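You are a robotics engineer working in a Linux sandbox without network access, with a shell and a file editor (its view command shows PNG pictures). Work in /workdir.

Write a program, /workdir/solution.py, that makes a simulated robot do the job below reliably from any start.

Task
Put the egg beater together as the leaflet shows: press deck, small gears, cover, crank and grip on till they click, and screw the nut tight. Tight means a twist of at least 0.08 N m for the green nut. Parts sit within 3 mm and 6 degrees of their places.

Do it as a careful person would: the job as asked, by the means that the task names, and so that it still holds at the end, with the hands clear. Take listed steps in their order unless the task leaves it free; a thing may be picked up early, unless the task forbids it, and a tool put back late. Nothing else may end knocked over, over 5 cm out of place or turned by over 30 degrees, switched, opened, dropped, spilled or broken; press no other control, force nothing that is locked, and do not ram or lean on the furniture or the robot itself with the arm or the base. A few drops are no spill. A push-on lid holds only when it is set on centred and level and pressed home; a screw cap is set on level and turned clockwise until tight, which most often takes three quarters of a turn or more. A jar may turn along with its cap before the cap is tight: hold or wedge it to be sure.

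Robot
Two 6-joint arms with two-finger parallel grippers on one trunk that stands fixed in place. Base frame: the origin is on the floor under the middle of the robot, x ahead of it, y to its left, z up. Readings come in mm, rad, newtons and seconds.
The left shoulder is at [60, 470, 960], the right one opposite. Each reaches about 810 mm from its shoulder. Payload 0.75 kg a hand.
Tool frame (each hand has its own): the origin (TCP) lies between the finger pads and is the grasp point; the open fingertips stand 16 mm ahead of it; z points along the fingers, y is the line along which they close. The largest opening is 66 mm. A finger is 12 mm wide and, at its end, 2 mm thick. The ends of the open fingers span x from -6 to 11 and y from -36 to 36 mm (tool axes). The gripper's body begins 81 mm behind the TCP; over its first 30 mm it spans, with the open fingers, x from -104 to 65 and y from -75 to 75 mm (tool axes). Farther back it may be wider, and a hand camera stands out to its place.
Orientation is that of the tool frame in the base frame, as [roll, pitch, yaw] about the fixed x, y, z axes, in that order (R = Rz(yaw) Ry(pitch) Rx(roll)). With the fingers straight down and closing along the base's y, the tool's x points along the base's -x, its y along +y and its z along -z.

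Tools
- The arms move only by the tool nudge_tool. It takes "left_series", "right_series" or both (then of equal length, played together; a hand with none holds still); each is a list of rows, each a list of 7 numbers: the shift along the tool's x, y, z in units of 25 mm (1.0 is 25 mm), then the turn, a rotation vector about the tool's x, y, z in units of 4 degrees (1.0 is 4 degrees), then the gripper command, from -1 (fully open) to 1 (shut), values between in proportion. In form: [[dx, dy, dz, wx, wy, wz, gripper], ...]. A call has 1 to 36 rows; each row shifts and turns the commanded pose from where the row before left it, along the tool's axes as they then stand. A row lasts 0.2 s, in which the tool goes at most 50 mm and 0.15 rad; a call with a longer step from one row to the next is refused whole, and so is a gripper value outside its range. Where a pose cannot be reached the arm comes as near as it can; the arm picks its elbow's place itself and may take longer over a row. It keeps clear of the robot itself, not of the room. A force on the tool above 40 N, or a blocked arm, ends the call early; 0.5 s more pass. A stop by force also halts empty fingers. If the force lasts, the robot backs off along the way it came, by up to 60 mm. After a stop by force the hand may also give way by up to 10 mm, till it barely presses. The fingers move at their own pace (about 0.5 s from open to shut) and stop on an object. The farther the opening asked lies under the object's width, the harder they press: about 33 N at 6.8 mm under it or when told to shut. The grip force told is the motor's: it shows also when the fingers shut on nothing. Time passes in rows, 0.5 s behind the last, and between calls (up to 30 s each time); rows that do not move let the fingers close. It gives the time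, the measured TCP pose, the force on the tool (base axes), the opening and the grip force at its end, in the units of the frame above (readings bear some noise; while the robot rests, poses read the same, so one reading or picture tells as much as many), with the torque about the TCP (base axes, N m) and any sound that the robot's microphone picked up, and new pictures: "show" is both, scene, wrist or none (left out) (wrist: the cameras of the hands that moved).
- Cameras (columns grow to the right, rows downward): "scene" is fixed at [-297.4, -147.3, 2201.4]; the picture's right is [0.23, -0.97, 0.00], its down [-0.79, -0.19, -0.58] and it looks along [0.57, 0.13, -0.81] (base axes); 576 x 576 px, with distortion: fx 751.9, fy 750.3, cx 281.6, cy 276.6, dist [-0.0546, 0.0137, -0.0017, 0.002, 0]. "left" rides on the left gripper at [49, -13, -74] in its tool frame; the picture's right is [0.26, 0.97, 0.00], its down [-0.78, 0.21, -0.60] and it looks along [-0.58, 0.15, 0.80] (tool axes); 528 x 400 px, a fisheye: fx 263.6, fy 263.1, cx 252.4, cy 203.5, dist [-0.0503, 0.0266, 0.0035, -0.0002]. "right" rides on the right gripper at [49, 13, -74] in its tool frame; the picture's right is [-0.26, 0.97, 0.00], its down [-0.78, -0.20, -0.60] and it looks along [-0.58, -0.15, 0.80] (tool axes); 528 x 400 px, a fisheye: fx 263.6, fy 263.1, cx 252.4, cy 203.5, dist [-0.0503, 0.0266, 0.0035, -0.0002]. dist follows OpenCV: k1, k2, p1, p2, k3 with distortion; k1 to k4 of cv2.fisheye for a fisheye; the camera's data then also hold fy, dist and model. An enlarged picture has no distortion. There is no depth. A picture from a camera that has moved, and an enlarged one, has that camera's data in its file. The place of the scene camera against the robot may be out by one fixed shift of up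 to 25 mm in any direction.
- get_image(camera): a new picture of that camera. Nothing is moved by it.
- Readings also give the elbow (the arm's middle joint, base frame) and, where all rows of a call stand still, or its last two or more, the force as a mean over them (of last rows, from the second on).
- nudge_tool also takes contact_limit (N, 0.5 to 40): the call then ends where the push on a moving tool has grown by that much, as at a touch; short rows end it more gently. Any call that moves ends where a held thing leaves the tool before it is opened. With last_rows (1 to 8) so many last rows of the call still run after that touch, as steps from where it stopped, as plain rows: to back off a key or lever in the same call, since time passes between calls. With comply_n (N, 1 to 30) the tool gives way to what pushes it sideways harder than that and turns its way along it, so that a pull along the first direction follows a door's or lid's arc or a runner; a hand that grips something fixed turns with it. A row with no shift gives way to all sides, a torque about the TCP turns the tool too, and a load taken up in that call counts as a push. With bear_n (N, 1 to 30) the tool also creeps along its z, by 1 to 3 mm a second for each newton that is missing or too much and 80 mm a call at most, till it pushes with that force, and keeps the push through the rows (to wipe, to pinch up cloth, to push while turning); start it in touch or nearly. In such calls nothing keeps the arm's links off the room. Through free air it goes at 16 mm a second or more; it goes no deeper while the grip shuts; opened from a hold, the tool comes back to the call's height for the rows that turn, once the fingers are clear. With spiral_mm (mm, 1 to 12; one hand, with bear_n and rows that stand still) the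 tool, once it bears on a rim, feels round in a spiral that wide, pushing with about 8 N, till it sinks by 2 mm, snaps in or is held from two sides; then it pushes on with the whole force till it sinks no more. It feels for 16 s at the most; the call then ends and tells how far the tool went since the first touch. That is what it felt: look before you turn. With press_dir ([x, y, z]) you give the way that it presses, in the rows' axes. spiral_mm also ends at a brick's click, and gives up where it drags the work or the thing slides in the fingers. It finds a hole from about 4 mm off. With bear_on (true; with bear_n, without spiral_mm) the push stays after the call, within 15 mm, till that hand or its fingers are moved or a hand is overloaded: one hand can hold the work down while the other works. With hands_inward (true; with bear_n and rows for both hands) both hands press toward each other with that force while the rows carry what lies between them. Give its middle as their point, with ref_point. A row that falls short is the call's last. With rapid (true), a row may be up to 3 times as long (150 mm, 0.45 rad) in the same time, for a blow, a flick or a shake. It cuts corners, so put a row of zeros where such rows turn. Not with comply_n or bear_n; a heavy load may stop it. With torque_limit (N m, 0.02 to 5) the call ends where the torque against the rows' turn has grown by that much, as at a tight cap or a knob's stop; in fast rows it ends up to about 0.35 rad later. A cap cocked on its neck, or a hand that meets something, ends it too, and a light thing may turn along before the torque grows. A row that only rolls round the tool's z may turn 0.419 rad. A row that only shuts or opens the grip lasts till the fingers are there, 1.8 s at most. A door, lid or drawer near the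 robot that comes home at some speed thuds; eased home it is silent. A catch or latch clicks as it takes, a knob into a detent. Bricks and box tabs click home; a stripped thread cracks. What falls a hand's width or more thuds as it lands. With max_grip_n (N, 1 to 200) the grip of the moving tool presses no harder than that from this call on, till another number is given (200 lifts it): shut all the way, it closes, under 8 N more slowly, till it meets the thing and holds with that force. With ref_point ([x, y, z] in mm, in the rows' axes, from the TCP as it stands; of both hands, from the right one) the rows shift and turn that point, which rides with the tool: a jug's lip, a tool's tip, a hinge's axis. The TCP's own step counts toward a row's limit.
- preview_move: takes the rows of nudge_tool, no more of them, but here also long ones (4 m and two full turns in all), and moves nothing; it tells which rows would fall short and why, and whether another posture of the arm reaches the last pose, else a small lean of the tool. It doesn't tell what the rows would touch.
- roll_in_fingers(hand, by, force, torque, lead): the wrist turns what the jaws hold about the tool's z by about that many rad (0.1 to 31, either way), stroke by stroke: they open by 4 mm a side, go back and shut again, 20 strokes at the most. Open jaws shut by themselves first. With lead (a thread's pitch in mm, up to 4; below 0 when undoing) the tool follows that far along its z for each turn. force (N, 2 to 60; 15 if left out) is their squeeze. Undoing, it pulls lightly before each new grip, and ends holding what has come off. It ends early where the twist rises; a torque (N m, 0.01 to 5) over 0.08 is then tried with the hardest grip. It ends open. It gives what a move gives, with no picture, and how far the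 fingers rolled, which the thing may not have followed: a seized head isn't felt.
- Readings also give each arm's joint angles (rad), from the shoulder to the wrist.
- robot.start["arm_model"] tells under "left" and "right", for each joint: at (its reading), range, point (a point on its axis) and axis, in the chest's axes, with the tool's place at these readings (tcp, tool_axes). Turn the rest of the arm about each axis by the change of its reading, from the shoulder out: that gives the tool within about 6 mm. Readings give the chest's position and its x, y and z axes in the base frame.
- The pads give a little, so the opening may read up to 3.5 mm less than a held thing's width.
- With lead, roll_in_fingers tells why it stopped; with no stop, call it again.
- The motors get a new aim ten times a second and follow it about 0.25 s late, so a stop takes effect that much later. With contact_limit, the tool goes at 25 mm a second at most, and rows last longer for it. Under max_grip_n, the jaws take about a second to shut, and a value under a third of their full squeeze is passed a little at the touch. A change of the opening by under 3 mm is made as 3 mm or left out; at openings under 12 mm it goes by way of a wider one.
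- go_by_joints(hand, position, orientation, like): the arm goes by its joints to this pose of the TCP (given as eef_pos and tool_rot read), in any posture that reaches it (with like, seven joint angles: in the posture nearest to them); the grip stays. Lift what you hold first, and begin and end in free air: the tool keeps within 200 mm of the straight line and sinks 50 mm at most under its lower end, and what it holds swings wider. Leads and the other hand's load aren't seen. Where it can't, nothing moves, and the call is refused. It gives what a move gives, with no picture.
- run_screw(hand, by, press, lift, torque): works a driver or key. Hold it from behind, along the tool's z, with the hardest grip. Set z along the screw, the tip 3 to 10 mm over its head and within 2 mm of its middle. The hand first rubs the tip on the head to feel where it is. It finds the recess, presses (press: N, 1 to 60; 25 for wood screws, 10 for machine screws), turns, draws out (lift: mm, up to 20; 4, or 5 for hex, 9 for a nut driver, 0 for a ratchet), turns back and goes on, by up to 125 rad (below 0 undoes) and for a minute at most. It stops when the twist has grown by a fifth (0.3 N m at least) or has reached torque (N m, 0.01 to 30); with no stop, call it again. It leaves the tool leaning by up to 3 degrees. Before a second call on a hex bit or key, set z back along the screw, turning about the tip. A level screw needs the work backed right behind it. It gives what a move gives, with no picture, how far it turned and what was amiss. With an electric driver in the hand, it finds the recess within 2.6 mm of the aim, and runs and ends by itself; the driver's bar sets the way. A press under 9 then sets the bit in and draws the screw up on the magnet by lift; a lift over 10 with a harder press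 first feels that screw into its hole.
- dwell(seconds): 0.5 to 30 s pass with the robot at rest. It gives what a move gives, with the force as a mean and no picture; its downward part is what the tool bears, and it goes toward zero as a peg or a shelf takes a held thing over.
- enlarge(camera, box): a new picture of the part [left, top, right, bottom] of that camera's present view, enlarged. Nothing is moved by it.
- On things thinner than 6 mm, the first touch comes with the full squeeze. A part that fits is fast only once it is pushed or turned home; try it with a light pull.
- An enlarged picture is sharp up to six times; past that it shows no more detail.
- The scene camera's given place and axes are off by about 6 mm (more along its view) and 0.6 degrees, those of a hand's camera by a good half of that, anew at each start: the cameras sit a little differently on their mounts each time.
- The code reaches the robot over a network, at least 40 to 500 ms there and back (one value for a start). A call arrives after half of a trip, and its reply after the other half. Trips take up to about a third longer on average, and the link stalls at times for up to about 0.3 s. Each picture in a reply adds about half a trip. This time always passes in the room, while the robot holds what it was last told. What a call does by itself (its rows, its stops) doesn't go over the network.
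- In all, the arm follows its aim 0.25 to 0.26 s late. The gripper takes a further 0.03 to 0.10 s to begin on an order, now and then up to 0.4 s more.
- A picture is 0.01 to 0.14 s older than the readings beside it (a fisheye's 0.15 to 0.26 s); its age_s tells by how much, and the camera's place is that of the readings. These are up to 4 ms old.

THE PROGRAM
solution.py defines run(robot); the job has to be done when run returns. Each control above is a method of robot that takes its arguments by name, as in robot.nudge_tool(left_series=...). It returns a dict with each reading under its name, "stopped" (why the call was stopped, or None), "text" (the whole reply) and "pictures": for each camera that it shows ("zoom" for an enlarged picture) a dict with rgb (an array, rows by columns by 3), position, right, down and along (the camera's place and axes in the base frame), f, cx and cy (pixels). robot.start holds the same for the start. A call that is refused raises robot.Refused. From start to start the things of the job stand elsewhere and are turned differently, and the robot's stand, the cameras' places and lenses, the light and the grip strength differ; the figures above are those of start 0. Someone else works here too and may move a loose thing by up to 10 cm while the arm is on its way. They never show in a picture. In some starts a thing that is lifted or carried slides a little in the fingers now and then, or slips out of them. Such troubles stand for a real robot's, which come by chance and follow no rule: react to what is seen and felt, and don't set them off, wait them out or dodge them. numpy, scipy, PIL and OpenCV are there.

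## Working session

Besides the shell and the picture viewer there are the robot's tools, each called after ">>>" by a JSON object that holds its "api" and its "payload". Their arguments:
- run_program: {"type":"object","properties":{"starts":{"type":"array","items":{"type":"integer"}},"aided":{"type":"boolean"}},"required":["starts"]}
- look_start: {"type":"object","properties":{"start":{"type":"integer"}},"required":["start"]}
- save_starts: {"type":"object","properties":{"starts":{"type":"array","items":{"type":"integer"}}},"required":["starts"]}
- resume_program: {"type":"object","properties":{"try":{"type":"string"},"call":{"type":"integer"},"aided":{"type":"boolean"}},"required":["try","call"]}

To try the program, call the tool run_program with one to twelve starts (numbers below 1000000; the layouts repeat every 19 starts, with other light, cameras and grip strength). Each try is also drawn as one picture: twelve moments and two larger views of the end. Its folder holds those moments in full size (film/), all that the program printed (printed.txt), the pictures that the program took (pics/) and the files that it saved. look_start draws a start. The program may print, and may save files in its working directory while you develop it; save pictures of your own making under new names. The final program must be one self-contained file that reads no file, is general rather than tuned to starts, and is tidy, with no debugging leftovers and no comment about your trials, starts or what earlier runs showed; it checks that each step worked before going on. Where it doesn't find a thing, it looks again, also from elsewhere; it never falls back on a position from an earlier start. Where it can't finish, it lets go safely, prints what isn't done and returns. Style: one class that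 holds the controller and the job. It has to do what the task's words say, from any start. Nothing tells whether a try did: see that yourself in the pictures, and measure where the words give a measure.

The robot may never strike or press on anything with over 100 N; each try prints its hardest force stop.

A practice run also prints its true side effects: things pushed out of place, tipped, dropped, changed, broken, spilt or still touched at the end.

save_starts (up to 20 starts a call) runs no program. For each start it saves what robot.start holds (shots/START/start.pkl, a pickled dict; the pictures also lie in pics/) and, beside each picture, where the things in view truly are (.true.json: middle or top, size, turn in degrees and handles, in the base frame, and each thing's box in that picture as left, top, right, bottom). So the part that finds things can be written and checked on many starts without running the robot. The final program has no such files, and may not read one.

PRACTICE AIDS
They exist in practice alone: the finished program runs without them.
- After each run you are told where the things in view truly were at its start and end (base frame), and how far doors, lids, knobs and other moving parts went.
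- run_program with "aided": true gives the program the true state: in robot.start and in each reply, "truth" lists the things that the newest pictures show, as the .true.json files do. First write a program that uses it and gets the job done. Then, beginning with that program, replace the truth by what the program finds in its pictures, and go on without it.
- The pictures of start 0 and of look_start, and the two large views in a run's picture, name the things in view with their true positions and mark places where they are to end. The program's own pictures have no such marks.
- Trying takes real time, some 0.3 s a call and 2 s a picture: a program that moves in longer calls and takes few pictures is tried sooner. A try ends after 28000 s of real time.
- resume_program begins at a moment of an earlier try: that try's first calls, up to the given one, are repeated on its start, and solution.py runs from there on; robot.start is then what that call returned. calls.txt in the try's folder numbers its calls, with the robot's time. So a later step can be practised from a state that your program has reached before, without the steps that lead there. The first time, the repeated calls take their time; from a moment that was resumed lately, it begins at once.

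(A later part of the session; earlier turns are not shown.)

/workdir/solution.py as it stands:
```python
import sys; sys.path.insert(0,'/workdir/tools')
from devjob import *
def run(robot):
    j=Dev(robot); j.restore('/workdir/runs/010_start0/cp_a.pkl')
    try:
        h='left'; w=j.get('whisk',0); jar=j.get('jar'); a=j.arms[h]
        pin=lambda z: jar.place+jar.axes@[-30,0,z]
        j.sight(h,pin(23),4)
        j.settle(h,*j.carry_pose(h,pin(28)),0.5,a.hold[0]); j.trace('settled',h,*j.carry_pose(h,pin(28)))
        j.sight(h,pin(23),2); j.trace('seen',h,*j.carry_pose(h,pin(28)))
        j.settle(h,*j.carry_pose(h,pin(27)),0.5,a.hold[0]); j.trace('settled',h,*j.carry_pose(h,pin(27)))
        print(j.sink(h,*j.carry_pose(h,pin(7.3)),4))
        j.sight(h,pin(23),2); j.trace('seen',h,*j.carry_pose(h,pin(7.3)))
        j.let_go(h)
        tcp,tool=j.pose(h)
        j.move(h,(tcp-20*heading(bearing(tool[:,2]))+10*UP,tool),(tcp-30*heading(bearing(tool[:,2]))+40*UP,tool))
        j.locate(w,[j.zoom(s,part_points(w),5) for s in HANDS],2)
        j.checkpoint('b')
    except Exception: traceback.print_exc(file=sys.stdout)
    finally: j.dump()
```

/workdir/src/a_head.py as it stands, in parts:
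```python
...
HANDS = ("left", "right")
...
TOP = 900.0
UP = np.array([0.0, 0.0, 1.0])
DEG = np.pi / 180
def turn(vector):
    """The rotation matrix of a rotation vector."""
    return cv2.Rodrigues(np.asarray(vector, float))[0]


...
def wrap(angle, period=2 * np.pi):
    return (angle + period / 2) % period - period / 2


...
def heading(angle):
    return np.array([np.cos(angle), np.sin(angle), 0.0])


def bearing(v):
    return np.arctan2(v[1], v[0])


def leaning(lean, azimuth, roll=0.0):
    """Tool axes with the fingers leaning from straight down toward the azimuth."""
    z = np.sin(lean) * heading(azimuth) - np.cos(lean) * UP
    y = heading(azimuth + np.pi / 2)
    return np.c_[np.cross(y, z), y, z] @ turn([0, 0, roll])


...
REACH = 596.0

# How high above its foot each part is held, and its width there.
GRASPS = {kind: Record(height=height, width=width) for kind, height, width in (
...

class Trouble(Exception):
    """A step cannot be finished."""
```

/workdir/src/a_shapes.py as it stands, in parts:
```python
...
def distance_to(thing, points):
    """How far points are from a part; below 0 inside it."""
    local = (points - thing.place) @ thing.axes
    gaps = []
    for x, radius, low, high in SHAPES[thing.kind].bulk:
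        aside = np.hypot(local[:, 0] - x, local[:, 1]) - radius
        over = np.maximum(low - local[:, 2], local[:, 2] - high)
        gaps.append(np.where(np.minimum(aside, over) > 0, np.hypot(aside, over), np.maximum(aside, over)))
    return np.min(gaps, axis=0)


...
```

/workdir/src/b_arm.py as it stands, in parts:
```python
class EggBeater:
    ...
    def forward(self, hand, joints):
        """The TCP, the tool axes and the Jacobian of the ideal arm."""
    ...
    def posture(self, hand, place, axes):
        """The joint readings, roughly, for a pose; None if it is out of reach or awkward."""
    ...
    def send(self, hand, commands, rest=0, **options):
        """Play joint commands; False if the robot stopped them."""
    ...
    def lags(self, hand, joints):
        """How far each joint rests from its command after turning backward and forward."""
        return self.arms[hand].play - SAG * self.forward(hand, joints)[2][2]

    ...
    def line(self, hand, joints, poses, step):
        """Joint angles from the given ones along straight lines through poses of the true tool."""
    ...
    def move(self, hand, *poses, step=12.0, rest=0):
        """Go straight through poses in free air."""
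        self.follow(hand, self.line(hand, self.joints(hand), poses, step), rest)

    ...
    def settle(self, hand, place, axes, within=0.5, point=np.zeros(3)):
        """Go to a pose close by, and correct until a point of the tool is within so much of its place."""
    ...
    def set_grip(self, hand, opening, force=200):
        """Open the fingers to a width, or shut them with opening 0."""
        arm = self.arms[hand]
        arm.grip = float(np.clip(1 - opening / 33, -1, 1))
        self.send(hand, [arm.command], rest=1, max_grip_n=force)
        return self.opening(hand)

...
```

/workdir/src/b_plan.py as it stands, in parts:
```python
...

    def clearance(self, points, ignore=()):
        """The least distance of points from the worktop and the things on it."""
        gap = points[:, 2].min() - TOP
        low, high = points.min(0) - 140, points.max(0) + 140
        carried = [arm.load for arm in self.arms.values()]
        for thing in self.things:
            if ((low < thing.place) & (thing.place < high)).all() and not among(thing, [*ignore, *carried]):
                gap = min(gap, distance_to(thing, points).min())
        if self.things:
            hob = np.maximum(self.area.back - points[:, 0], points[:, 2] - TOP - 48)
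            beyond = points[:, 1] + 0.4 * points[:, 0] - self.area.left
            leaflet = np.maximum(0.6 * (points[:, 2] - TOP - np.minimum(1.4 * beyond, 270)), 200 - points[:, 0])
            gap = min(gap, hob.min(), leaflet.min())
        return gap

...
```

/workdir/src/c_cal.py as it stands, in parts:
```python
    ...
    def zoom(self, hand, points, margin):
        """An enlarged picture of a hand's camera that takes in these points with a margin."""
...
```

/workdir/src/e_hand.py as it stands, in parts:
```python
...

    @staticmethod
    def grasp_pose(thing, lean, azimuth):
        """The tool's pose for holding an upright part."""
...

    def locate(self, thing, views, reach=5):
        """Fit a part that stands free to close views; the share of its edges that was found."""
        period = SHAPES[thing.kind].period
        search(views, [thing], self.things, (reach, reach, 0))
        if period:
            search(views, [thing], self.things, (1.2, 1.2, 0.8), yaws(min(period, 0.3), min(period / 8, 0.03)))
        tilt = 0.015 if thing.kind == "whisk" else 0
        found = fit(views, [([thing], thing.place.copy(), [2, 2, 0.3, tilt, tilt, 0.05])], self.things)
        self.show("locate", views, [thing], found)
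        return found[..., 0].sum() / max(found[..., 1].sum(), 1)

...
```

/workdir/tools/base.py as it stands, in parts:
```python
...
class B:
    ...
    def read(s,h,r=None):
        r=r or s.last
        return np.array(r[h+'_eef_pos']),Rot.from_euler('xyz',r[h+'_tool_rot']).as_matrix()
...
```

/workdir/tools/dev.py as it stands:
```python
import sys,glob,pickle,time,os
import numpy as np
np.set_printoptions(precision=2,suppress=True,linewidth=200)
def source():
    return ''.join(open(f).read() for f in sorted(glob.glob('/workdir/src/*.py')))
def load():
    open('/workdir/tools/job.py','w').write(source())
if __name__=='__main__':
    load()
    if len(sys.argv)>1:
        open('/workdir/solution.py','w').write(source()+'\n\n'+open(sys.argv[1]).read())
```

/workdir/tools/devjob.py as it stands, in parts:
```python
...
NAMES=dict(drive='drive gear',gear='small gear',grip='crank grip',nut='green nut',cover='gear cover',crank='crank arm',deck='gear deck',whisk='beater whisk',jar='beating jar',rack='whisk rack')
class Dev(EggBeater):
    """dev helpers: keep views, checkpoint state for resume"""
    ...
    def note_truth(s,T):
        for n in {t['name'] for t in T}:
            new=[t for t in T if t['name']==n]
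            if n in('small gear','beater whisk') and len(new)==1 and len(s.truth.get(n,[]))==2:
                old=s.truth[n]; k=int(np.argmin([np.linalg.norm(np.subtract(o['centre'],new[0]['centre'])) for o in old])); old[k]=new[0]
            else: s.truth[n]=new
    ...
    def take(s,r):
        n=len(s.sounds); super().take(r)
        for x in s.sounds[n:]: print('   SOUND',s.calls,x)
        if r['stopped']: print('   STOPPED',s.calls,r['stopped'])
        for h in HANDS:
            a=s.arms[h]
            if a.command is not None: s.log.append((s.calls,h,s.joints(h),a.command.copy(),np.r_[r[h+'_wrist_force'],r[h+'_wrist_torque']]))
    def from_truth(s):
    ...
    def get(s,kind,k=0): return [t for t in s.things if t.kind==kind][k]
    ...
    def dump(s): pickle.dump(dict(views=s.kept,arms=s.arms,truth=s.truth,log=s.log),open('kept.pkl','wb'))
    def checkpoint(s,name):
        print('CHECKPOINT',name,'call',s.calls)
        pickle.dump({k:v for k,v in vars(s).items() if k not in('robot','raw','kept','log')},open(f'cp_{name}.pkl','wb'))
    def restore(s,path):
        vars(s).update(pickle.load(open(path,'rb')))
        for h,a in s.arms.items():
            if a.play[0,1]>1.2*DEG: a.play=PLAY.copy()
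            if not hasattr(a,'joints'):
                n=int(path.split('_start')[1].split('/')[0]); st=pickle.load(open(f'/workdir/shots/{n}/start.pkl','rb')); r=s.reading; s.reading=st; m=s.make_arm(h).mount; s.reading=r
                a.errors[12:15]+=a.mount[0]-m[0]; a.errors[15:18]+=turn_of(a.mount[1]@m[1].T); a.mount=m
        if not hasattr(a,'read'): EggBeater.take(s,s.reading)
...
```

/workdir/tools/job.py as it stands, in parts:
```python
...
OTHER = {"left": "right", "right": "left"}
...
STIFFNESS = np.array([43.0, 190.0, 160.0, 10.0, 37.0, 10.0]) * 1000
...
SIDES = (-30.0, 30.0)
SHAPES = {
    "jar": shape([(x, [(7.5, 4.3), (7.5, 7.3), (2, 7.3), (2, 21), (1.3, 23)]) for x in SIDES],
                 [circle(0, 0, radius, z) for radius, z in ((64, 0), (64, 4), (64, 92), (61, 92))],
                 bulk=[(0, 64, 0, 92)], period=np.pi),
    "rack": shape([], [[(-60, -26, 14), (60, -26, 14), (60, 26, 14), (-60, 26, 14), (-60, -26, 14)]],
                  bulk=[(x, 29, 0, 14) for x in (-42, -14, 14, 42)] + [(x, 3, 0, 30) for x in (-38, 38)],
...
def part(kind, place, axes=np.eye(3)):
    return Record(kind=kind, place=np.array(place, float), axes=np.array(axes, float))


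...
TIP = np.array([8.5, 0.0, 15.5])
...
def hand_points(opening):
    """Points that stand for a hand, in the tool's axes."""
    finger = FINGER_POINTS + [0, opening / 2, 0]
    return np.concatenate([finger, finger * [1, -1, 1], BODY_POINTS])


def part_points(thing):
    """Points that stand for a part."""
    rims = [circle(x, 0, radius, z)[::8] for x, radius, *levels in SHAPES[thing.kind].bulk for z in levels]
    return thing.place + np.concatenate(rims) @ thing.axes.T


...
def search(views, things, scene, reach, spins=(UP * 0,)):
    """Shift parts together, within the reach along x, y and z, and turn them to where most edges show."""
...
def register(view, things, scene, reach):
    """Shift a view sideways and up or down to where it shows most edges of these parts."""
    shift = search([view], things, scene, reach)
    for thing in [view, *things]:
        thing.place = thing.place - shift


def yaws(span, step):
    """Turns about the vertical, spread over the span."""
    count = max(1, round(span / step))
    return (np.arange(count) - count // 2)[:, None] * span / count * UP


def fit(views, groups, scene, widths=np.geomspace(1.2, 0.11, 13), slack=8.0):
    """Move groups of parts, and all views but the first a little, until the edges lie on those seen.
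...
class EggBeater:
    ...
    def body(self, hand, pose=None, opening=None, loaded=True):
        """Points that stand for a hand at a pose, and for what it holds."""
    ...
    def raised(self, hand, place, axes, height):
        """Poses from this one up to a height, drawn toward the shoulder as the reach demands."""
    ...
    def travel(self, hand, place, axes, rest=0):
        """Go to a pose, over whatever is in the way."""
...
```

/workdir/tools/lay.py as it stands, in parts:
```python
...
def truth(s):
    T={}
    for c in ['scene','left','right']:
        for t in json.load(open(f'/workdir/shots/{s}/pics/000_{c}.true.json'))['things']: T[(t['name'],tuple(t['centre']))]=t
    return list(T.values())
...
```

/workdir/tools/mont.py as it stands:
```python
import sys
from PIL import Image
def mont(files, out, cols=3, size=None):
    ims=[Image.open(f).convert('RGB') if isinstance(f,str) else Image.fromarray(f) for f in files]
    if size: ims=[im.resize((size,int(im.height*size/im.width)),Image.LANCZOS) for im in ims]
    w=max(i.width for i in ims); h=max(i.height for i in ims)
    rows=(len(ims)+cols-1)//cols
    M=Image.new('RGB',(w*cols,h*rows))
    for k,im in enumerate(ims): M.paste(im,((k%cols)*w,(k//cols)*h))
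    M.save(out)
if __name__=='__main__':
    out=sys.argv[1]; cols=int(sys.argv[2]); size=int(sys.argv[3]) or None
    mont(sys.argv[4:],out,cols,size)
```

```bash
cd /workdir; python3 - <<'E'
import sys; sys.path.insert(0,'tools'); from sub import sub
s=open('src/a_head.py').read()
a=s.index('# How high above its foot'); b=s.index('class Trouble')
s=s[:a]+'''# For each part: how high above its foot it is held and its width there; the height of its foot over
# the worktop when it is home and when it first meets what it goes on; the push that it may take.
PARTS = {kind: Record(height=height, width=width, seat=seat, gate=gate, push=push)
         for kind, height, width, seat, gate, push in (
    ("whisk", 82, 6, 9, 24, 4), ("deck", 32, 10, 85, 110, 32), ("drive", 19, 20, 97, 155, 5),
    ("gear", 9.7, 14, 97, 117, 32), ("cover", 25.7, 32, 97, 134, 32), ("crank", 2.5, 28, 131, 155, 32),
    ("grip", 4, 18, 139, 156.5, 32), ("nut", 2.5, 26, 143, 155, 3))}


'''+s[b:]
open('src/a_head.py','w').write(s)
E
cat > src/d_choose.py <<'E'

    # ---- Choosing a grasp ----

    @staticmethod
    def grasp_pose(thing, lean, azimuth):
        """The tool's pose for holding an upright part."""
        axes = leaning(lean, azimuth)
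        return thing.place + PARTS[thing.kind].height * thing.axes[:, 2] + heading(azimuth) - axes @ TIP, axes

    def ease(self, hand, thing, lean, azimuth, rise, ignore):
        """How well a hand gets at a part from this much higher up: 0 at best, -inf if not at all."""
        place, axes = self.grasp_pose(thing, lean, azimuth)
        stretch = self.stretch(hand, place + rise * UP, axes)
        if stretch > REACH or any(self.posture(hand, place + z * UP, axes) is None for z in (0, rise)):
            return -np.inf
        points = place + hand_points(PARTS[thing.kind].width + 12) @ axes.T
        room = self.clearance(np.concatenate([points + z * UP for z in (0, 12, 25)]), ignore, 12)
        if room < 1.5:
            return -np.inf
        aside = wrap(azimuth - self.azimuth(hand, place)) / (40 * DEG)
        return -(aside ** 2 + 6 / room - 0.5 + (max(stretch - 540, 0) / 45) ** 2)

    def azimuths(self, hand, thing):
        """The ways from which a hand might take a part."""
        azimuths = self.azimuth(hand, thing.place) + np.arange(-80, 81, 10) * DEG
        if thing.kind == "crank":
            return azimuths[np.abs(wrap(azimuths - bearing(thing.axes[:, 0]), np.pi)) < 30 * DEG]
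        return azimuths

    def choose(self, thing, goal, rise, spins=None, hands=HANDS):
        """The best way to carry a part to its goal, turning it by one of the spins, if any are given."""
        best = Record(ease=-np.inf)
        for hand in hands:
            for lean in np.arange(30, 66, 5) * DEG:
                puts = {}
                picks = [(0.5 * self.ease(hand, thing, lean, azimuth, 20, [thing]), azimuth)
                         for azimuth in self.azimuths(hand, thing)]
                for ease, pick in sorted(picks, reverse=True):
                    if ease <= best.ease:
                        break
                    for put in self.azimuths(hand, goal) if spins is None else pick + spins:
                        if put not in puts:
                            puts[put] = self.ease(hand, goal, lean, put, rise, [thing])
                        total = ease + puts[put] - ((lean - 48 * DEG) / (20 * DEG)) ** 2
                        if total > best.ease:
                            best = Record(ease=total, hand=hand, lean=lean, pick=pick, spin=wrap(put - pick))
        return best
E
python3 - <<'E'
import sys; sys.path.insert(0,'/workdir/tools'); from sub import sub
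s=open('/workdir/src/e_hand.py').read()
a=s.index('    @staticmethod\n    def grasp_pose'); b=s.index('    def locate(')
s=(s[:a]+s[b:]).replace('GRASPS','PARTS')
open('/workdir/src/e_hand.py','w').write(s)
sub('b_plan.py','''    def clearance(self, points, ignore=()):
        """The least distance of points from the worktop and the things on it."""
        gap = points[:, 2].min() - TOP
''','''    def clearance(self, points, ignore=(), enough=50):
        """The least distance of points from the worktop and the things on it."""
        gap = min(enough, points[:, 2].min() - TOP)
''')
E
python3 tools/dev.py; cat > /tmp/c.py <<'E'
import sys,json; sys.path.insert(0,'/workdir/tools')
from devjob import *
def load(n):
    j=Dev.__new__(Dev); j.truth={}; j.log=[]; j.calls=0; j.robot=None
    j.restore(f'/workdir/runs/008_start{min(n,9) if n<10 else 0}/cp_cal.pkl')
    j.truth={}
    for f in glob.glob(f'/workdir/shots/{n}/pics/*scene*.true.json'):
        T=json.load(open(f)); j.note_truth(T if isinstance(T,list) else T['things'])
    j.from_truth(); return j
def desc(p): return 'NONE' if p.ease==-np.inf else f'{p.hand[0]}{p.lean/DEG:.0f}({p.ease:.1f})'
if __name__=='__main__':
  for n in range(19):
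    j=load(n); jar=j.get('jar'); out=[]; t0=time.time()
    sides=sorted(SIDES,key=lambda x:-np.linalg.norm(jar.place+x*jar.axes[:,0]-j.arms['left'].shoulder))
    for kind,k,x in [('whisk',0,sides[0]),('whisk',1,sides[1]),('deck',0,0),('drive',0,0),('gear',0,-30),('gear',1,30),('cover',0,0),('crank',0,0),('nut',0,0)]:
        t=j.get(kind,k); P=PARTS[kind]; goal=part(kind,jar.place+jar.axes@[x,0,P.seat],jar.axes)
        spins=None
        if kind=='deck': spins=bearing(jar.axes[:,0])-bearing(t.axes[:,0])+np.array([0,np.pi])
        if kind=='crank': spins=np.arange(0,360,10)*DEG
        p=j.choose(t,goal,(100 if kind=='whisk' else P.gate+8)-P.seat,spins); out.append(kind+':'+desc(p))
        if kind=='crank' and p.ease>-99: goal.axes=turn(p.spin*UP)@t.axes
        t.place,t.axes=goal.place,goal.axes
    print(n,' '.join(out),round(time.time()-t0))
E
ls shots/0 shots/0/pics; python3 /tmp/c.py
```

```text
shots/0:
pics
start.pkl

shots/0/pics:
000_left.json
000_left.png
000_left.true.json
000_right.json
000_right.png
000_right.true.json
000_scene.json
000_scene.png
000_scene.true.json
0 whisk:NONE whisk:NONE deck:l50(-0.4) drive:r60(-1.6) gear:r55(-1.7) gear:l55(-1.9) cover:r60(-0.7) crank:r55(-2.3) nut:l55(-1.7) 12
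1 whisk:NONE whisk:NONE deck:l50(-0.9) drive:r50(-0.7) gear:l50(-1.8) gear:r45(-1.5) cover:r55(-0.2) crank:l50(-1.5) nut:l50(-1.6) 17
2 whisk:NONE whisk:NONE deck:l50(-1.7) drive:r60(-2.5) gear:l50(-2.0) gear:r55(-2.5) cover:l55(-0.7) crank:l50(-1.7) nut:NONE 10
3 whisk:NONE whisk:NONE deck:l45(-0.2) drive:r50(-0.4) gear:r50(-1.5) gear:l55(-1.9) cover:r50(-0.1) crank:l50(-2.0) nut:r50(-1.6) 16
4 whisk:NONE whisk:NONE deck:l50(-1.1) drive:r55(-1.1) gear:l45(-3.6) gear:r50(-1.9) cover:l50(-0.0) crank:l50(-1.6) nut:r55(-2.0) 14
5 whisk:NONE whisk:NONE deck:l50(-0.5) drive:r55(-1.2) gear:NONE gear:r55(-1.7) cover:l50(-0.2) crank:r55(-2.1) nut:l50(-1.7) 14
6 whisk:NONE whisk:NONE deck:l45(-0.2) drive:l45(-0.1) gear:r55(-5.2) gear:r50(-1.8) cover:r50(-0.1) crank:r50(-2.0) nut:r50(-1.7) 18
7 whisk:NONE whisk:NONE deck:l50(-1.0) drive:l45(-0.2) gear:NONE gear:r55(-1.9) cover:l50(-0.3) crank:l45(-1.6) nut:l50(-1.5) 19
8 whisk:NONE whisk:NONE deck:l45(-0.2) drive:l45(-0.1) gear:r45(-3.6) gear:r50(-1.5) cover:r45(-0.1) crank:l50(-1.6) nut:r45(-1.6) 16
9 whisk:NONE whisk:NONE deck:l50(-0.3) drive:r45(-0.2) gear:r50(-1.8) gear:l50(-1.5) cover:r50(-0.1) crank:l50(-1.6) nut:r50(-1.7) 18
10 whisk:NONE whisk:NONE deck:l45(-0.2) drive:l50(-0.9) gear:l60(-3.5) gear:r50(-2.0) cover:r55(-0.5) crank:r55(-1.9) nut:r55(-2.0) 19
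11 whisk:NONE whisk:NONE deck:l45(-0.2) drive:r50(-0.2) gear:NONE gear:r45(-1.7) cover:r50(-0.0) crank:l45(-1.5) nut:r50(-1.7) 14
12 whisk:NONE whisk:NONE deck:l50(-1.3) drive:r40(-0.3) gear:r45(-2.1) gear:r50(-1.5) cover:r45(-0.0) crank:l45(-1.5) nut:r50(-1.6) 17
13 whisk:NONE whisk:NONE deck:l45(-0.1) drive:r50(-0.3) gear:l45(-1.5) gear:r50(-1.7) cover:r50(-0.0) crank:r45(-1.6) nut:r45(-1.6) 16
14 whisk:NONE whisk:NONE deck:l45(-0.1) drive:r40(-0.3) gear:l50(-1.4) gear:r50(-2.0) cover:r50(-0.1) crank:l40(-1.9) nut:r45(-1.6) 22
15 whisk:NONE whisk:NONE deck:l45(-0.3) drive:l45(-0.2) gear:r55(-2.2) gear:NONE cover:l50(-0.0) crank:l45(-2.0) nut:r55(-2.6) 12
16 whisk:NONE whisk:NONE deck:l45(-0.2) drive:r55(-1.4) gear:l50(-1.7) gear:r55(-1.7) cover:l50(-0.0) crank:l50(-1.6) nut:r55(-2.3) 15
17 whisk:NONE whisk:NONE deck:l45(-0.3) drive:r55(-1.3) gear:l55(-2.1) gear:r55(-1.8) cover:r60(-0.6) crank:r55(-2.0) nut:r55(-2.1) 12
18 whisk:NONE whisk:NONE deck:l50(-1.6) drive:r50(-0.2) gear:r45(-4.9) gear:r50(-1.5) cover:r50(-0.0) crank:r45(-1.5) nut:l45(-1.6) 17
```

```bash
cd /workdir; python3 - <<'E'
import sys; sys.path.insert(0,'/workdir/tools'); from sub import sub
sub('a_shapes.py','''        aside = np.hypot(local[:, 0] - x, local[:, 1]) - radius
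''','''        aside = np.hypot(local[:, 0] - x, local[:, 1]) - radius
        if thing.kind == "jar":
            aside = np.maximum(aside, -3 - aside)
''')
sub('d_choose.py','def ease(self, hand, thing, lean, azimuth, rise, ignore):','def ease(self, hand, thing, lean, azimuth, rise, margin, ignore):')
sub('d_choose.py','''        points = place + hand_points(PARTS[thing.kind].width + 12) @ axes.T
        room = self.clearance(np.concatenate([points + z * UP for z in (0, 12, 25)]), ignore, 12)
''','''        points = [place + z * UP + hand_points(PARTS[thing.kind].width + spare) @ axes.T
                  for z, spare in ((0, 0), (0, margin), (12, margin), (25, margin))]
        room = self.clearance(np.concatenate(points), ignore, 12)
''')
sub('d_choose.py','azimuth, 20, [thing])','azimuth, 20, 12, [thing])')
sub('d_choose.py','put, rise, [thing])','put, rise, 4, [thing])')
E
python3 tools/dev.py; sed -i "s/return 'NONE' if p.ease==-np.inf else f'{p.hand\[0\]}{p.lean\/DEG:.0f}({p.ease:.1f})'/return 'NONE' if p.ease==-np.inf else f'{p.hand[0]}{p.lean\/DEG:.0f}({p.ease:.1f})'/" /tmp/c.py; python3 /tmp/c.py | sed 's/deck.*drive/drive/; s/cover.*nut/nut/'
```

```text
0 whisk:l60(-0.5) whisk:l50(-0.2) drive:r60(-1.7) gear:r55(-1.7) gear:l55(-1.9) nut:l55(-3.0) 13
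1 whisk:l55(-0.2) whisk:l45(-0.1) drive:r50(-1.2) gear:l50(-1.8) gear:r45(-1.5) nut:l50(-2.9) 23
2 whisk:l50(-0.0) whisk:l45(-0.0) drive:r60(-2.5) gear:l50(-2.0) gear:r55(-2.5) nut:NONE 14
3 whisk:l50(-0.0) whisk:l45(-0.0) drive:r50(-0.8) gear:r50(-1.5) gear:l55(-1.9) nut:r50(-2.9) 18
4 whisk:l50(-0.0) whisk:l45(-0.0) drive:r55(-1.3) gear:l55(-4.3) gear:r50(-1.7) nut:r55(-3.3) 19
5 whisk:l50(-0.0) whisk:l45(-0.0) drive:r60(-1.4) gear:NONE gear:r50(-1.6) nut:l50(-3.0) 11
6 whisk:l50(-0.1) whisk:r50(-0.0) drive:l50(-0.7) gear:r55(-4.8) gear:r50(-1.8) nut:r50(-3.0) 26
7 whisk:l50(-0.0) whisk:l45(-0.0) drive:l45(-0.7) gear:NONE gear:r55(-1.9) nut:l50(-2.9) 24
8 whisk:l50(-0.0) whisk:l45(-0.0) drive:r50(-0.7) gear:r55(-5.8) gear:r50(-1.5) nut:r45(-2.9) 23
9 whisk:l55(-0.4) whisk:l45(-0.0) drive:r45(-0.8) gear:r50(-1.8) gear:l50(-1.5) nut:r50(-3.0) 27
10 whisk:l50(-0.0) whisk:l45(-0.0) drive:r60(-1.4) gear:l60(-3.5) gear:r50(-1.7) nut:r55(-3.3) 23
11 whisk:l50(-0.0) whisk:l45(-0.0) drive:r50(-0.8) gear:NONE gear:r45(-1.7) nut:r50(-3.0) 19
12 whisk:l50(-0.0) whisk:l45(-0.0) drive:r40(-1.0) gear:l55(-2.2) gear:r50(-1.5) nut:r50(-2.9) 18
13 whisk:l50(-0.0) whisk:l45(-0.0) drive:r50(-0.7) gear:l45(-1.5) gear:r50(-1.7) nut:r45(-3.0) 19
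14 whisk:l50(-0.0) whisk:r50(-0.0) drive:r40(-0.9) gear:l50(-1.4) gear:r50(-1.9) nut:r45(-2.9) 25
15 whisk:l50(-0.1) whisk:l45(-0.0) drive:l45(-0.8) gear:r55(-2.0) gear:NONE nut:r55(-3.9) 19
16 whisk:l50(-0.0) whisk:l45(-0.0) drive:r55(-1.7) gear:l50(-1.7) gear:r55(-1.6) nut:r55(-3.6) 18
17 whisk:l50(-0.2) whisk:l45(-0.0) drive:r60(-1.5) gear:l55(-1.9) gear:r55(-1.7) nut:r55(-3.4) 18
18 whisk:l50(-0.0) whisk:l45(-0.0) drive:r50(-0.7) gear:NONE gear:r50(-1.5) nut:l45(-2.9) 24
```

```bash
cd /workdir; cat > src/e_hand.py <<'E'

    # ---- Taking and holding ----

    def locate(self, thing, views, reach=5):
        """Fit a part that stands free to close views; the share of its edges that was found."""
        period = SHAPES[thing.kind].period
        search(views, [thing], self.things, (reach, reach, 0))
        if period:
            search(views, [thing], self.things, (1.2, 1.2, 0.8), yaws(min(period, 0.3), min(period / 8, 0.03)))
        tilt = 0.01 if thing.kind == "whisk" else 0
        found = fit(views, [([thing], thing.place.copy(), [2, 2, 0.3, tilt, tilt, 0.05])], self.things)
        self.show("locate", views, [thing], found)
        return found[..., 0].sum() / max(found[..., 1].sum(), 1)

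    def take_up(self, hand, thing, lean, azimuth):
        arm, grasp = self.arms[hand], PARTS[thing.kind]
        place, axes = self.grasp_pose(thing, lean, azimuth)
        arm.grip = 1 - (grasp.width + 14) / 33
        self.travel(hand, *self.raised(hand, place, axes, place[2] + 24)[-1], rest=2)
        self.locate(thing, [self.zoom(hand, part_points(thing), 8)])
        place, axes = self.grasp_pose(thing, lean, azimuth)
        self.move(hand, (place + 7 * UP, axes))
        self.settle(hand, place + 3 * UP, axes, 1.0)
        self.settle(hand, place, axes, 0.6)
        width = self.set_grip(hand, 0)
        print(f"took the {thing.kind}: {width:.1f} wide")
        tcp, tool = self.pose(hand)
        arm.load, arm.hold = thing, ((thing.place - tcp) @ tool, tool.T @ thing.axes)
        arm.hold[0][1] -= (arm.hold[0] + grasp.height * arm.hold[1][:, 2])[1]
        self.move(hand, *self.raised(hand, tcp, tool, tcp[2] + 22), step=6)

    def let_go(self, hand, margin=8):
        """Open the fingers a little and draw them away."""
        arm = self.arms[hand]
        width, arm.load = PARTS[arm.load.kind].width, None
        self.set_grip(hand, width + margin)
        tcp, tool = self.pose(hand)
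        self.move(hand, *self.raised(hand, tcp, tool, tcp[2] + 30), step=6)

    # ---- Setting on ----

    def carry_pose(self, hand, spot, spin=0.0):
        """The tool's pose that holds its load upright with its foot at a spot, turned by so much."""
        arm = self.arms[hand]
        tool = self.pose(hand)[1]
        axes = turn(spin * UP) @ turn(np.cross(tool @ arm.hold[1][:, 2], UP)) @ tool
        axes = turn(np.cross(axes @ arm.hold[1][:, 2], UP)) @ axes
        return spot - axes @ arm.hold[0], axes

    def watch(self, hand, spot, worker):
        """Bring a hand's camera to where it sees a spot from the side of the other hand's work."""
        busy = cKDTree(np.concatenate([self.body(OTHER[hand], (worker[0] + rise * UP, worker[1]))
                                       for rise in (-25, 0, 25)]))
        facing = bearing(worker[1][:, 2])
        best = -np.inf, None
        for azimuth in self.azimuth(hand, spot) + np.arange(-40, 41, 10) * DEG:
            for down in np.array([12, 22, 32]) * DEG:
                for distance in (150, 180, 210, 250, 300):
                    axes = leaning(70 * DEG - down, azimuth)
                    place = (spot - distance * (np.cos(down) * heading(azimuth) - np.sin(down) * UP)
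                             - axes @ self.arms[hand].mount[0])
                    merit = (abs(np.sin(azimuth - facing)) - distance / 300 - abs(down - 22 * DEG))
                    if merit > best[0] and self.posture(hand, place, axes) is not None:
                        points = self.body(hand, (place, axes), 66)
                        if min(self.clearance(points), busy.query(points)[0].min() - 10) > 24:
                            best = merit, (place, axes)
        if best[1] is None:
            raise Trouble(f"the {hand} camera cannot be brought near")
        self.arms[hand].grip = -1.0
        self.travel(hand, *best[1])

    def sight(self, hand, pin, reach):
        """Fit the load and the beater to close views of both cameras."""
        arm = self.arms[hand]
        load = arm.load
        span = np.r_[part_points(load), pin + 25 * np.r_[np.eye(3), -np.eye(3)]]
        views = [self.zoom(side, span, 2) for side in (hand, OTHER[hand])]
        period = SHAPES[load.kind].period
        search(views[:1], [load], self.things, (reach / 2,) * 3)
        search(views[:1], self.built, self.things, (reach, reach, 0))
        register(views[1], self.built, self.things, (5, 5, 5))
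        search(views, [load], self.things, (reach / 2,) * 3)
        if 0 < period < 1:
            search(views, [load], self.things, (0.8, 0.8, 0.8), yaws(period, period / 8))
        tcp, tool = self.pose(hand)
        groups = [([load], tcp + tool @ TIP, [1.5, 1.5, 1.5, 0.03, 0.03, 0.03]),
                  (self.built, self.built[0].place.copy(), [2, 2, 1.5, 0.005, 0.005, 0.03])]
        found = fit(views, groups, self.things)
        arm.hold = (load.place - tcp) @ tool, tool.T @ load.axes
        self.show("sight", views, [load, *self.built], found)

    def sink(self, hand, place, axes, force, step=4.0):
        """Go straight down toward a pose till a click or this push; how far above it the hand stays."""
        push, heard = 0.0, len(self.sounds)
        height = self.pose(hand)[0][2]
        while len(self.sounds) == heard and height > place[2] - 4:
            now = self.joints(hand)
            depth = 1.0 if push else np.clip(height - place[2], 1.5, step)
            joints = self.line(hand, now, [(np.r_[place[:2], height - depth], axes)], 99)[-1]
            bend = -push * self.forward(hand, now)[2][2] / STIFFNESS
            self.send(hand, [joints - np.where(joints < now, *self.lags(hand, joints)) + bend])
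            before, height = height, self.pose(hand)[0][2]
            self.trace("sink", hand, place, axes, push)
            if before - height < 0.5:
                if push >= force:
                    break
                push = min(force, push + max(1.5, 0.4 * push))
            elif before - height > 2:
                push *= 0.5 * (push > 3)
        return height - place[2]

    def relax(self, hand):
        """Stop pushing."""
        now = self.joints(hand)
        self.send(hand, [now - self.lags(hand, now).mean(0)])

    def show(self, *_):
        pass

    def trace(self, *_):
        pass
E
python3 tools/dev.py
cat >> tools/devjob.py <<'E'
def say_truth(j,*kinds):
    for k in kinds:
        for t in j.truth[NAMES[k]]: print('   TRUE',k,t['centre'],t['foot_top_z'],t['yaw'])
def do(j,t,host,x=0,spins=None,stop=False):
    P=PARTS[t.kind]; z0=host.place[2]-j.built[0].place[2]
    spot=lambda z: host.place+host.axes@[x,0,0]+(z-z0)*UP
    goal=part(t.kind,spot(P.seat),host.axes)
    p=j.choose(t,goal,(100 if t.kind=='whisk' else P.gate+8)-P.seat,spins); h=p.hand; a=j.arms[h]
    print('PLAN',t.kind,h,round(p.lean/DEG),round(p.pick/DEG),round(p.spin/DEG),round(p.ease,1))
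    j.take_up(h,t,p.lean,p.pick)
    hover=j.carry_pose(h,spot(P.gate+10),p.spin)
    j.travel(h,*hover)
    j.watch(OTHER[h],spot(P.gate+5),hover)
    def pose(z):
        spin=wrap(bearing(host.axes[:,0])-bearing(t.axes[:,0]),np.pi) if t.kind=='deck' else 0
        return j.carry_pose(h,spot(z),spin)
    j.sight(h,spot(P.gate),4)
    j.settle(h,*pose(P.gate+5),0.7,a.hold[0])
    j.sight(h,spot(P.gate),2); j.trace('seen',h,*pose(P.gate))
    j.settle(h,*pose(P.gate+2.5),0.5,a.hold[0]); j.trace('settled',h,*pose(P.gate))
    j.checkpoint('hover_'+t.kind)
    left=j.sink(h,*pose(P.seat),P.push); say_truth(j,t.kind,'jar')
    j.sight(h,spot(P.seat),2); j.trace('seen',h,*pose(P.seat))
    j.relax(h); j.trace('relaxed',h,*pose(P.seat))
    if left>5 or stop: raise Trouble('not home')
    j.let_go(h)
    t.place=spot(P.seat); t.axes=turn(bearing(t.axes[:,0])*UP); j.built.append(t)
    j.locate(t,[j.zoom(s,part_points(t),5) for s in (h,OTHER[h])],2); say_truth(j,t.kind,'jar')
    j.checkpoint(t.kind)
E
cat > solution.py <<'E'
import sys; sys.path.insert(0,'/workdir/tools')
from devjob import *
def run(robot):
    j=Dev(robot); j.restore('/workdir/runs/013_start0/cp_b.pkl')
    try:
        jar=j.get('jar'); j.built.append(j.get('whisk',0)); say_truth(j,'whisk')
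        do(j,j.get('whisk',1),jar,30)
        d=j.get('deck')
        do(j,d,jar,0,bearing(jar.axes[:,0])-bearing(d.axes[:,0])+np.array([0,np.pi]))
    except Exception: traceback.print_exc(file=sys.stdout)
    finally: j.dump()
E
```

```text
(no output)
```

>>> {"api": "resume_program", "payload": {"try": "013_start0", "call": 85, "aided": true}}

```text
start 0: the program ran to its end; ended at 241 s after 96 calls; force stops 1, the hardest at 40 N; side effects: none; picture: runs/014_start0/film.png
truly, at the start (base frame, mm): beating jar middle [547.0, 24.0, 946.0], turned 88.0 degrees; beater whisk middle [410.0, 231.0, 968.0], turned -108.0 degrees; beater whisk middle [387.0, 159.0, 968.0], turned -108.0 degrees; drive gear middle [561.0, -337.0, 923.0], turned -117.0 degrees; gear deck middle [546.0, 201.0, 936.0], turned -73.0 degrees; small gear middle [403.0, -264.0, 909.0], turned 11.0 degrees; small gear middle [468.0, -128.0, 909.0], turned -37.0 degrees; gear cover middle [568.0, -190.0, 916.0], turned -111.0 degrees; crank arm middle [406.0, 19.0, 913.0], turned -123.0 degrees; crank grip middle [499.0, -287.0, 910.0], turned -55.0 degrees; green nut middle [393.0, -164.0, 908.0], turned -50.0 degrees; whisk rack middle [398.0, 195.0, 914.0], turned -108.0 degrees; oven mode dial middle [319.0, -30.0, 796.0], turned to 0.0 degrees (shut 0.0, open 270.0); leaflet middle [592.0, 474.0, 1033.0], turned -22.0 degrees; oven temperature dial middle [319.0, -370.0, 796.0], turned to 0.0 degrees (shut 0.0, open 260.0)
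truly, at the end (base frame, mm): beating jar middle [548.0, 27.0, 946.0], turned 90.0 degrees; beater whisk middle [548.0, -3.0, 963.0], turned -116.0 degrees; beater whisk middle [547.0, 57.0, 963.0], turned -96.0 degrees; drive gear middle [561.0, -337.0, 923.0], turned -117.0 degrees; gear deck middle [548.0, 27.0, 1020.0], turned -88.0 degrees; small gear middle [403.0, -264.0, 909.0], turned 11.0 degrees; small gear middle [468.0, -128.0, 909.0], turned -37.0 degrees; gear cover middle [568.0, -190.0, 916.0], turned -111.0 degrees; crank arm middle [406.0, 19.0, 913.0], turned -123.0 degrees; crank grip middle [499.0, -287.0, 910.0], turned -55.0 degrees; green nut middle [393.0, -164.0, 908.0], turned -50.0 degrees; whisk rack middle [398.0, 196.0, 914.0], turned -107.0 degrees; front left burner cap middle [775.0, 140.0, 924.0], turned -90.0 degrees; front left burner crown middle [775.0, 140.0, 915.0], turned -90.0 degrees; front middle burner cap middle [775.0, -150.0, 924.0], turned -90.0 degrees; front middle burner crown middle [775.0, -150.0, 915.0], turned -90.0 degrees
truly, parts that move: oven mode dial turns from 0 (shut) to 270 (open) degrees: 0 at the start, 0 to 0 on the way, 0 at the end; oven temperature dial turns from 0 (shut) to 260 (open) degrees: 0 at the start, 0 to 0 on the way, 0 at the end
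 24.1 ] rot [-0.   -0.09 -0.13] push 0.0 F [ 6.7 -6.1  1.1] w 8.8
    sink [160] off [ 0.04 -0.52 18.26] rot [-0.12 -0.05  0.13] push 0.0 F [ 7.6 -7.4  1.8] w 8.8
    sink [161] off [-0.04  0.   13.88] rot [0.01 0.18 0.02] push 0.0 F [ 1.7 -1.1  1.8] w 8.8
    sink [162] off [-0.1   0.21  7.78] rot [ 0.11  0.13 -0.06] push 0.0 F [ 8.  -7.3  0.4] w 8.8
    sink [163] off [-0.45 -0.76  3.94] rot [-0.15  0.12 -0.19] push 0.0 F [ 0.9 -1.1  1.5] w 8.8
    sink [164] off [-0.11 -1.18  0.24] rot [-0.2  -0.02 -0.3 ] push 0.0 F [0.3 0.  4.7] w 8.8
    sink [165] off [-0.19 -0.87  0.39] rot [-0.19 -0.1   0.07] push 0.0 F [ 6.2 -3.8 -0.2] w 8.8
    sink [166] off [-0.3 -0.6 -0. ] rot [-0.09 -0.19  0.05] push 1.5 F [ 0.7 -1.   8.1] w 8.8
    sink [167] off [-1.01 -0.53  0.12] rot [ 0.01  0.06 -0.06] push 3.0 F [-4.5  3.   1.7] w 8.8
    sink [168] off [-0.78 -0.69 -0.09] rot [-0.05 -0.04 -0.17] push 4.5 F [ 3.9 -4.6 15.9] w 8.8
    sink [169] off [-0.71 -0.53 -0.28] rot [-0.2  -0.01 -0.05] push 6.3 F [ 2.5 -4.2 16. ] w 8.8
    sink [170] off [-1.31  0.01 -0.19] rot [0.01 0.15 0.02] push 8.8 F [ 0.7 -3.  12.4] w 8.8
    sink [171] off [-2.19  0.77 -1.23] rot [ 0.23  0.46 -0.07] push 12.3 F [ 5.  -5.2 16.5] w 8.5
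    sink [172] off [-0.56  2.93 -2.37] rot [0.46 0.3  0.16] push 12.3 F [ 11.4 -12.7  26.8] w 8.5
    sink [173] off [-0.7   2.91 -2.4 ] rot [0.44 0.3  0.41] push 12.3 F [11.7 -7.8 24.4] w 8.5
   STOPPED 174 stopped in row 1 (left hand): the force on the tool passed its limit at 40 N (the readings are from after the stop); the commanded pose is now the measured one
    sink [174] off [-1.91  3.3  -4.6 ] rot [0.61 0.62 0.18] push 17.3 F [ 2.5 -1.  -1.2] w 8.8
   TRUE deck [548.0, 27.0, 1020.0] [984.0, 1056.0] -88.0
   TRUE jar [548.0, 27.0, 946.0] [900.0, 992.0] 90.0
   crept left [-0.85 -0.07  0.9 ]
   crept right [-0.67 -0.38 -0.04]
  [176] s014_sight_deck [549.19  33.38 980.7 ] tilt [ 0.28 -0.42] yaw -89.3 found [[[196, 452], [677, 876]], [[40, 291], [271, 703]]]
    seen [176] off [ 1.96  2.69 -7.36] rot [ 0.42  0.28 -0.97] push 0.0 F [ 2.5 -1.  -1.2] w 8.8
    relaxed [177] off [ 2.76  2.77 -8.11] rot [ 0.41  0.31 -1.03] push 0.0 F [ 0.6 -0.8 -6.5] w 8.8
   crept left [-1.13 -0.24  1.1 ]
   crept right [-0.62 -0.79 -0.48]
  [181] s015_locate_deck [547.15  31.9  986.85] tilt [0. 0.] yaw -86.0 found [[[149, 445], [693, 951]]]
   TRUE deck [548.0, 27.0, 1020.0] [984.0, 1056.0] -88.0
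   TRUE jar [548.0, 27.0, 946.0] [900.0, 992.0] 90.0
CHECKPOINT deck call 181
```

```bash
cd /workdir/runs/014_start0; grep -v crept printed.txt | cut -c1-170 | head -48
```

```text
   TRUE whisk [546.0, -6.0, 963.0] [909.0, 1017.0] -118.0
   TRUE whisk [387.0, 159.0, 968.0] [914.0, 1022.0] -107.0
PLAN whisk left 50 -43 3 -0.2
  [89] s006_locate_whisk [387.99 163.96 914.12] tilt [-0.18  0.09] yaw -108.0 found [[[128, 157]]]
took the whisk: 4.4 wide
  [101] s007_sight_whisk [551.11  59.97 928.74] tilt [ 0.17 -0.73] yaw -104.9 found [[[103, 152], [99, 164]], [[265, 533], [446, 935]]]
  [105] s008_sight_whisk [548.89  57.69 931.61] tilt [-0.16  0.16] yaw -105.0 found [[[104, 151], [93, 159]], [[278, 550], [484, 968]]]
    seen [105] off [-0.51 -0.22  6.44] rot [-0.16 -0.16 -0.  ] push 0.0 F [ 5.8 -5.5  0.1] w 4.4
    settled [110] off [-0.17 -0.69  2.14] rot [ 0.08 -0.12 -0.  ] push 0.0 F [-5.6  5.4 -2.4] w 4.4
CHECKPOINT hover_whisk call 110
    sink [111] off [ 0.66 -1.04 12.99] rot [-0.24 -0.23 -0.23] push 0.0 F [ 1.9 -1.1  3. ] w 4.4
    sink [112] off [ 2.05 -2.22 13.06] rot [-0.57 -0.63 -0.12] push 0.0 F [ 1.3 -0.9  6.2] w 4.4
    sink [113] off [ 0.33 -0.63 13.22] rot [-0.12 -0.18  0.05] push 1.5 F [-4.6  4.4  1.1] w 4.4
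    sink [114] off [ 0.08 -0.41 13.2 ] rot [-0.12  0.04 -0.01] push 3.0 F [-2.8  3.2  3.1] w 4.4
    sink [115] off [-0.57  2.02 12.2 ] rot [0.45 0.23 0.07] push 4.0 F [ 6.2 -3.5  2. ] w 4.4
    sink [116] off [-2.15  4.29 -1.22] rot [ 1.44  1.06 -0.55] push 4.0 F [ 2.9 -0.1  2.5] w 4.4
    sink [117] off [ 0.18  3.31 -1.86] rot [ 0.58  0.32 -0.12] push 2.0 F [ 6.  -2.6  2.5] w 4.4
    sink [118] off [ 1.82  1.82 -2.08] rot [ 0.2  -0.24 -0.14] push 2.0 F [ 3.7 -1.1  9.6] w 4.4
    sink [119] off [ 2.38  1.77 -2.1 ] rot [ 0.11 -0.4   0.15] push 3.5 F [ 5.7 -1.5 13.2] w 4.4
    sink [120] off [ 2.14  1.57 -2.15] rot [ 0.14 -0.4  -0.07] push 4.0 F [0.  2.9 8.2] w 4.4
   TRUE whisk [546.0, -6.0, 963.0] [909.0, 1017.0] -118.0
   TRUE whisk [548.0, 53.0, 963.0] [909.0, 1017.0] -99.0
   TRUE jar [547.0, 24.0, 946.0] [900.0, 992.0] 88.0
  [122] s009_sight_whisk [549.1   60.09 910.6 ] tilt [-0.71  0.13] yaw -105.1 found [[[95, 150], [88, 154]], [[239, 558], [399, 799]]]
    seen [122] off [ 0.07  0.25 -0.67] rot [-0.13 -0.71  0.  ] push 0.0 F [0.  2.9 8.2] w 4.4
    relaxed [123] off [ 0.94  0.74 -1.25] rot [-0.04 -0.66 -0.  ] push 0.0 F [ 2.7 -1.7  1. ] w 4.4
  [127] s010_locate_whisk [549.32  60.27 911.18] tilt [ 0.07 -0.06] yaw -105.0 found [[[85, 126], [202, 309]]]
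   TRUE whisk [546.0, -6.0, 963.0] [909.0, 1017.0] -118.0
   TRUE whisk [548.0, 54.0, 963.0] [909.0, 1017.0] -99.0
   TRUE jar [547.0, 24.0, 946.0] [900.0, 992.0] 88.0
CHECKPOINT whisk call 127
PLAN deck left 50 -18 -18 -0.2
  [131] s011_locate_deck [546.64 207.25 901.74] tilt [0. 0.] yaw -72.2 found [[[474, 549]]]
took the deck: 8.8 wide
  [143] s012_sight_deck [ 547.56   29.87 1018.76] tilt [ 0.14 -0.41] yaw -89.4 found [[[409, 469], [687, 890]], [[6, 10], [241, 382]]]
  [149] s013_sight_deck [ 549.72   31.45 1018.19] tilt [-0.17 -0.12] yaw -90.7 found [[[417, 467], [696, 897]], [[5, 8], [241, 374]]]
    seen [149] off [-0.49 -0.02  6.91] rot [ 0.12 -0.17  0.02] push 0.0 F [ 8.1 -7.5  1.4] w 8.8
    settled [157] off [0.61 0.18 2.27] rot [-0.07  0.04  0.35] push 0.0 F [-4.8  3.7 -1.6] w 8.8
CHECKPOINT hover_deck call 157
    sink [158] off [ 0.59 -1.03 25.69] rot [-0.11 -0.18 -0.21] push 0.0 F [ 6.8 -6.8  0.1] w 8.8
    sink [159] off [ 0.16 -0.79 24.1 ] rot [-0.   -0.09 -0.13] push 0.0 F [ 6.7 -6.1  1.1] w 8.8
    sink [160] off [ 0.04 -0.52 18.26] rot [-0.12 -0.05  0.13] push 0.0 F [ 7.6 -7.4  1.8] w 8.8
    sink [161] off [-0.04  0.   13.88] rot [0.01 0.18 0.02] push 0.0 F [ 1.7 -1.1  1.8] w 8.8
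    sink [162] off [-0.1   0.21  7.78] rot [ 0.11  0.13 -0.06] push 0.0 F [ 8.  -7.3  0.4] w 8.8
    sink [163] off [-0.45 -0.76  3.94] rot [-0.15  0.12 -0.19] push 0.0 F [ 0.9 -1.1  1.5] w 8.8
    sink [164] off [-0.11 -1.18  0.24] rot [-0.2  -0.02 -0.3 ] push 0.0 F [0.3 0.  4.7] w 8.8
    sink [165] off [-0.19 -0.87  0.39] rot [-0.19 -0.1   0.07] push 0.0 F [ 6.2 -3.8 -0.2] w 8.8
    sink [166] off [-0.3 -0.6 -0. ] rot [-0.09 -0.19  0.05] push 1.5 F [ 0.7 -1.   8.1] w 8.8
```

View /workdir/runs/014_start0/s015_locate_deck.jpg

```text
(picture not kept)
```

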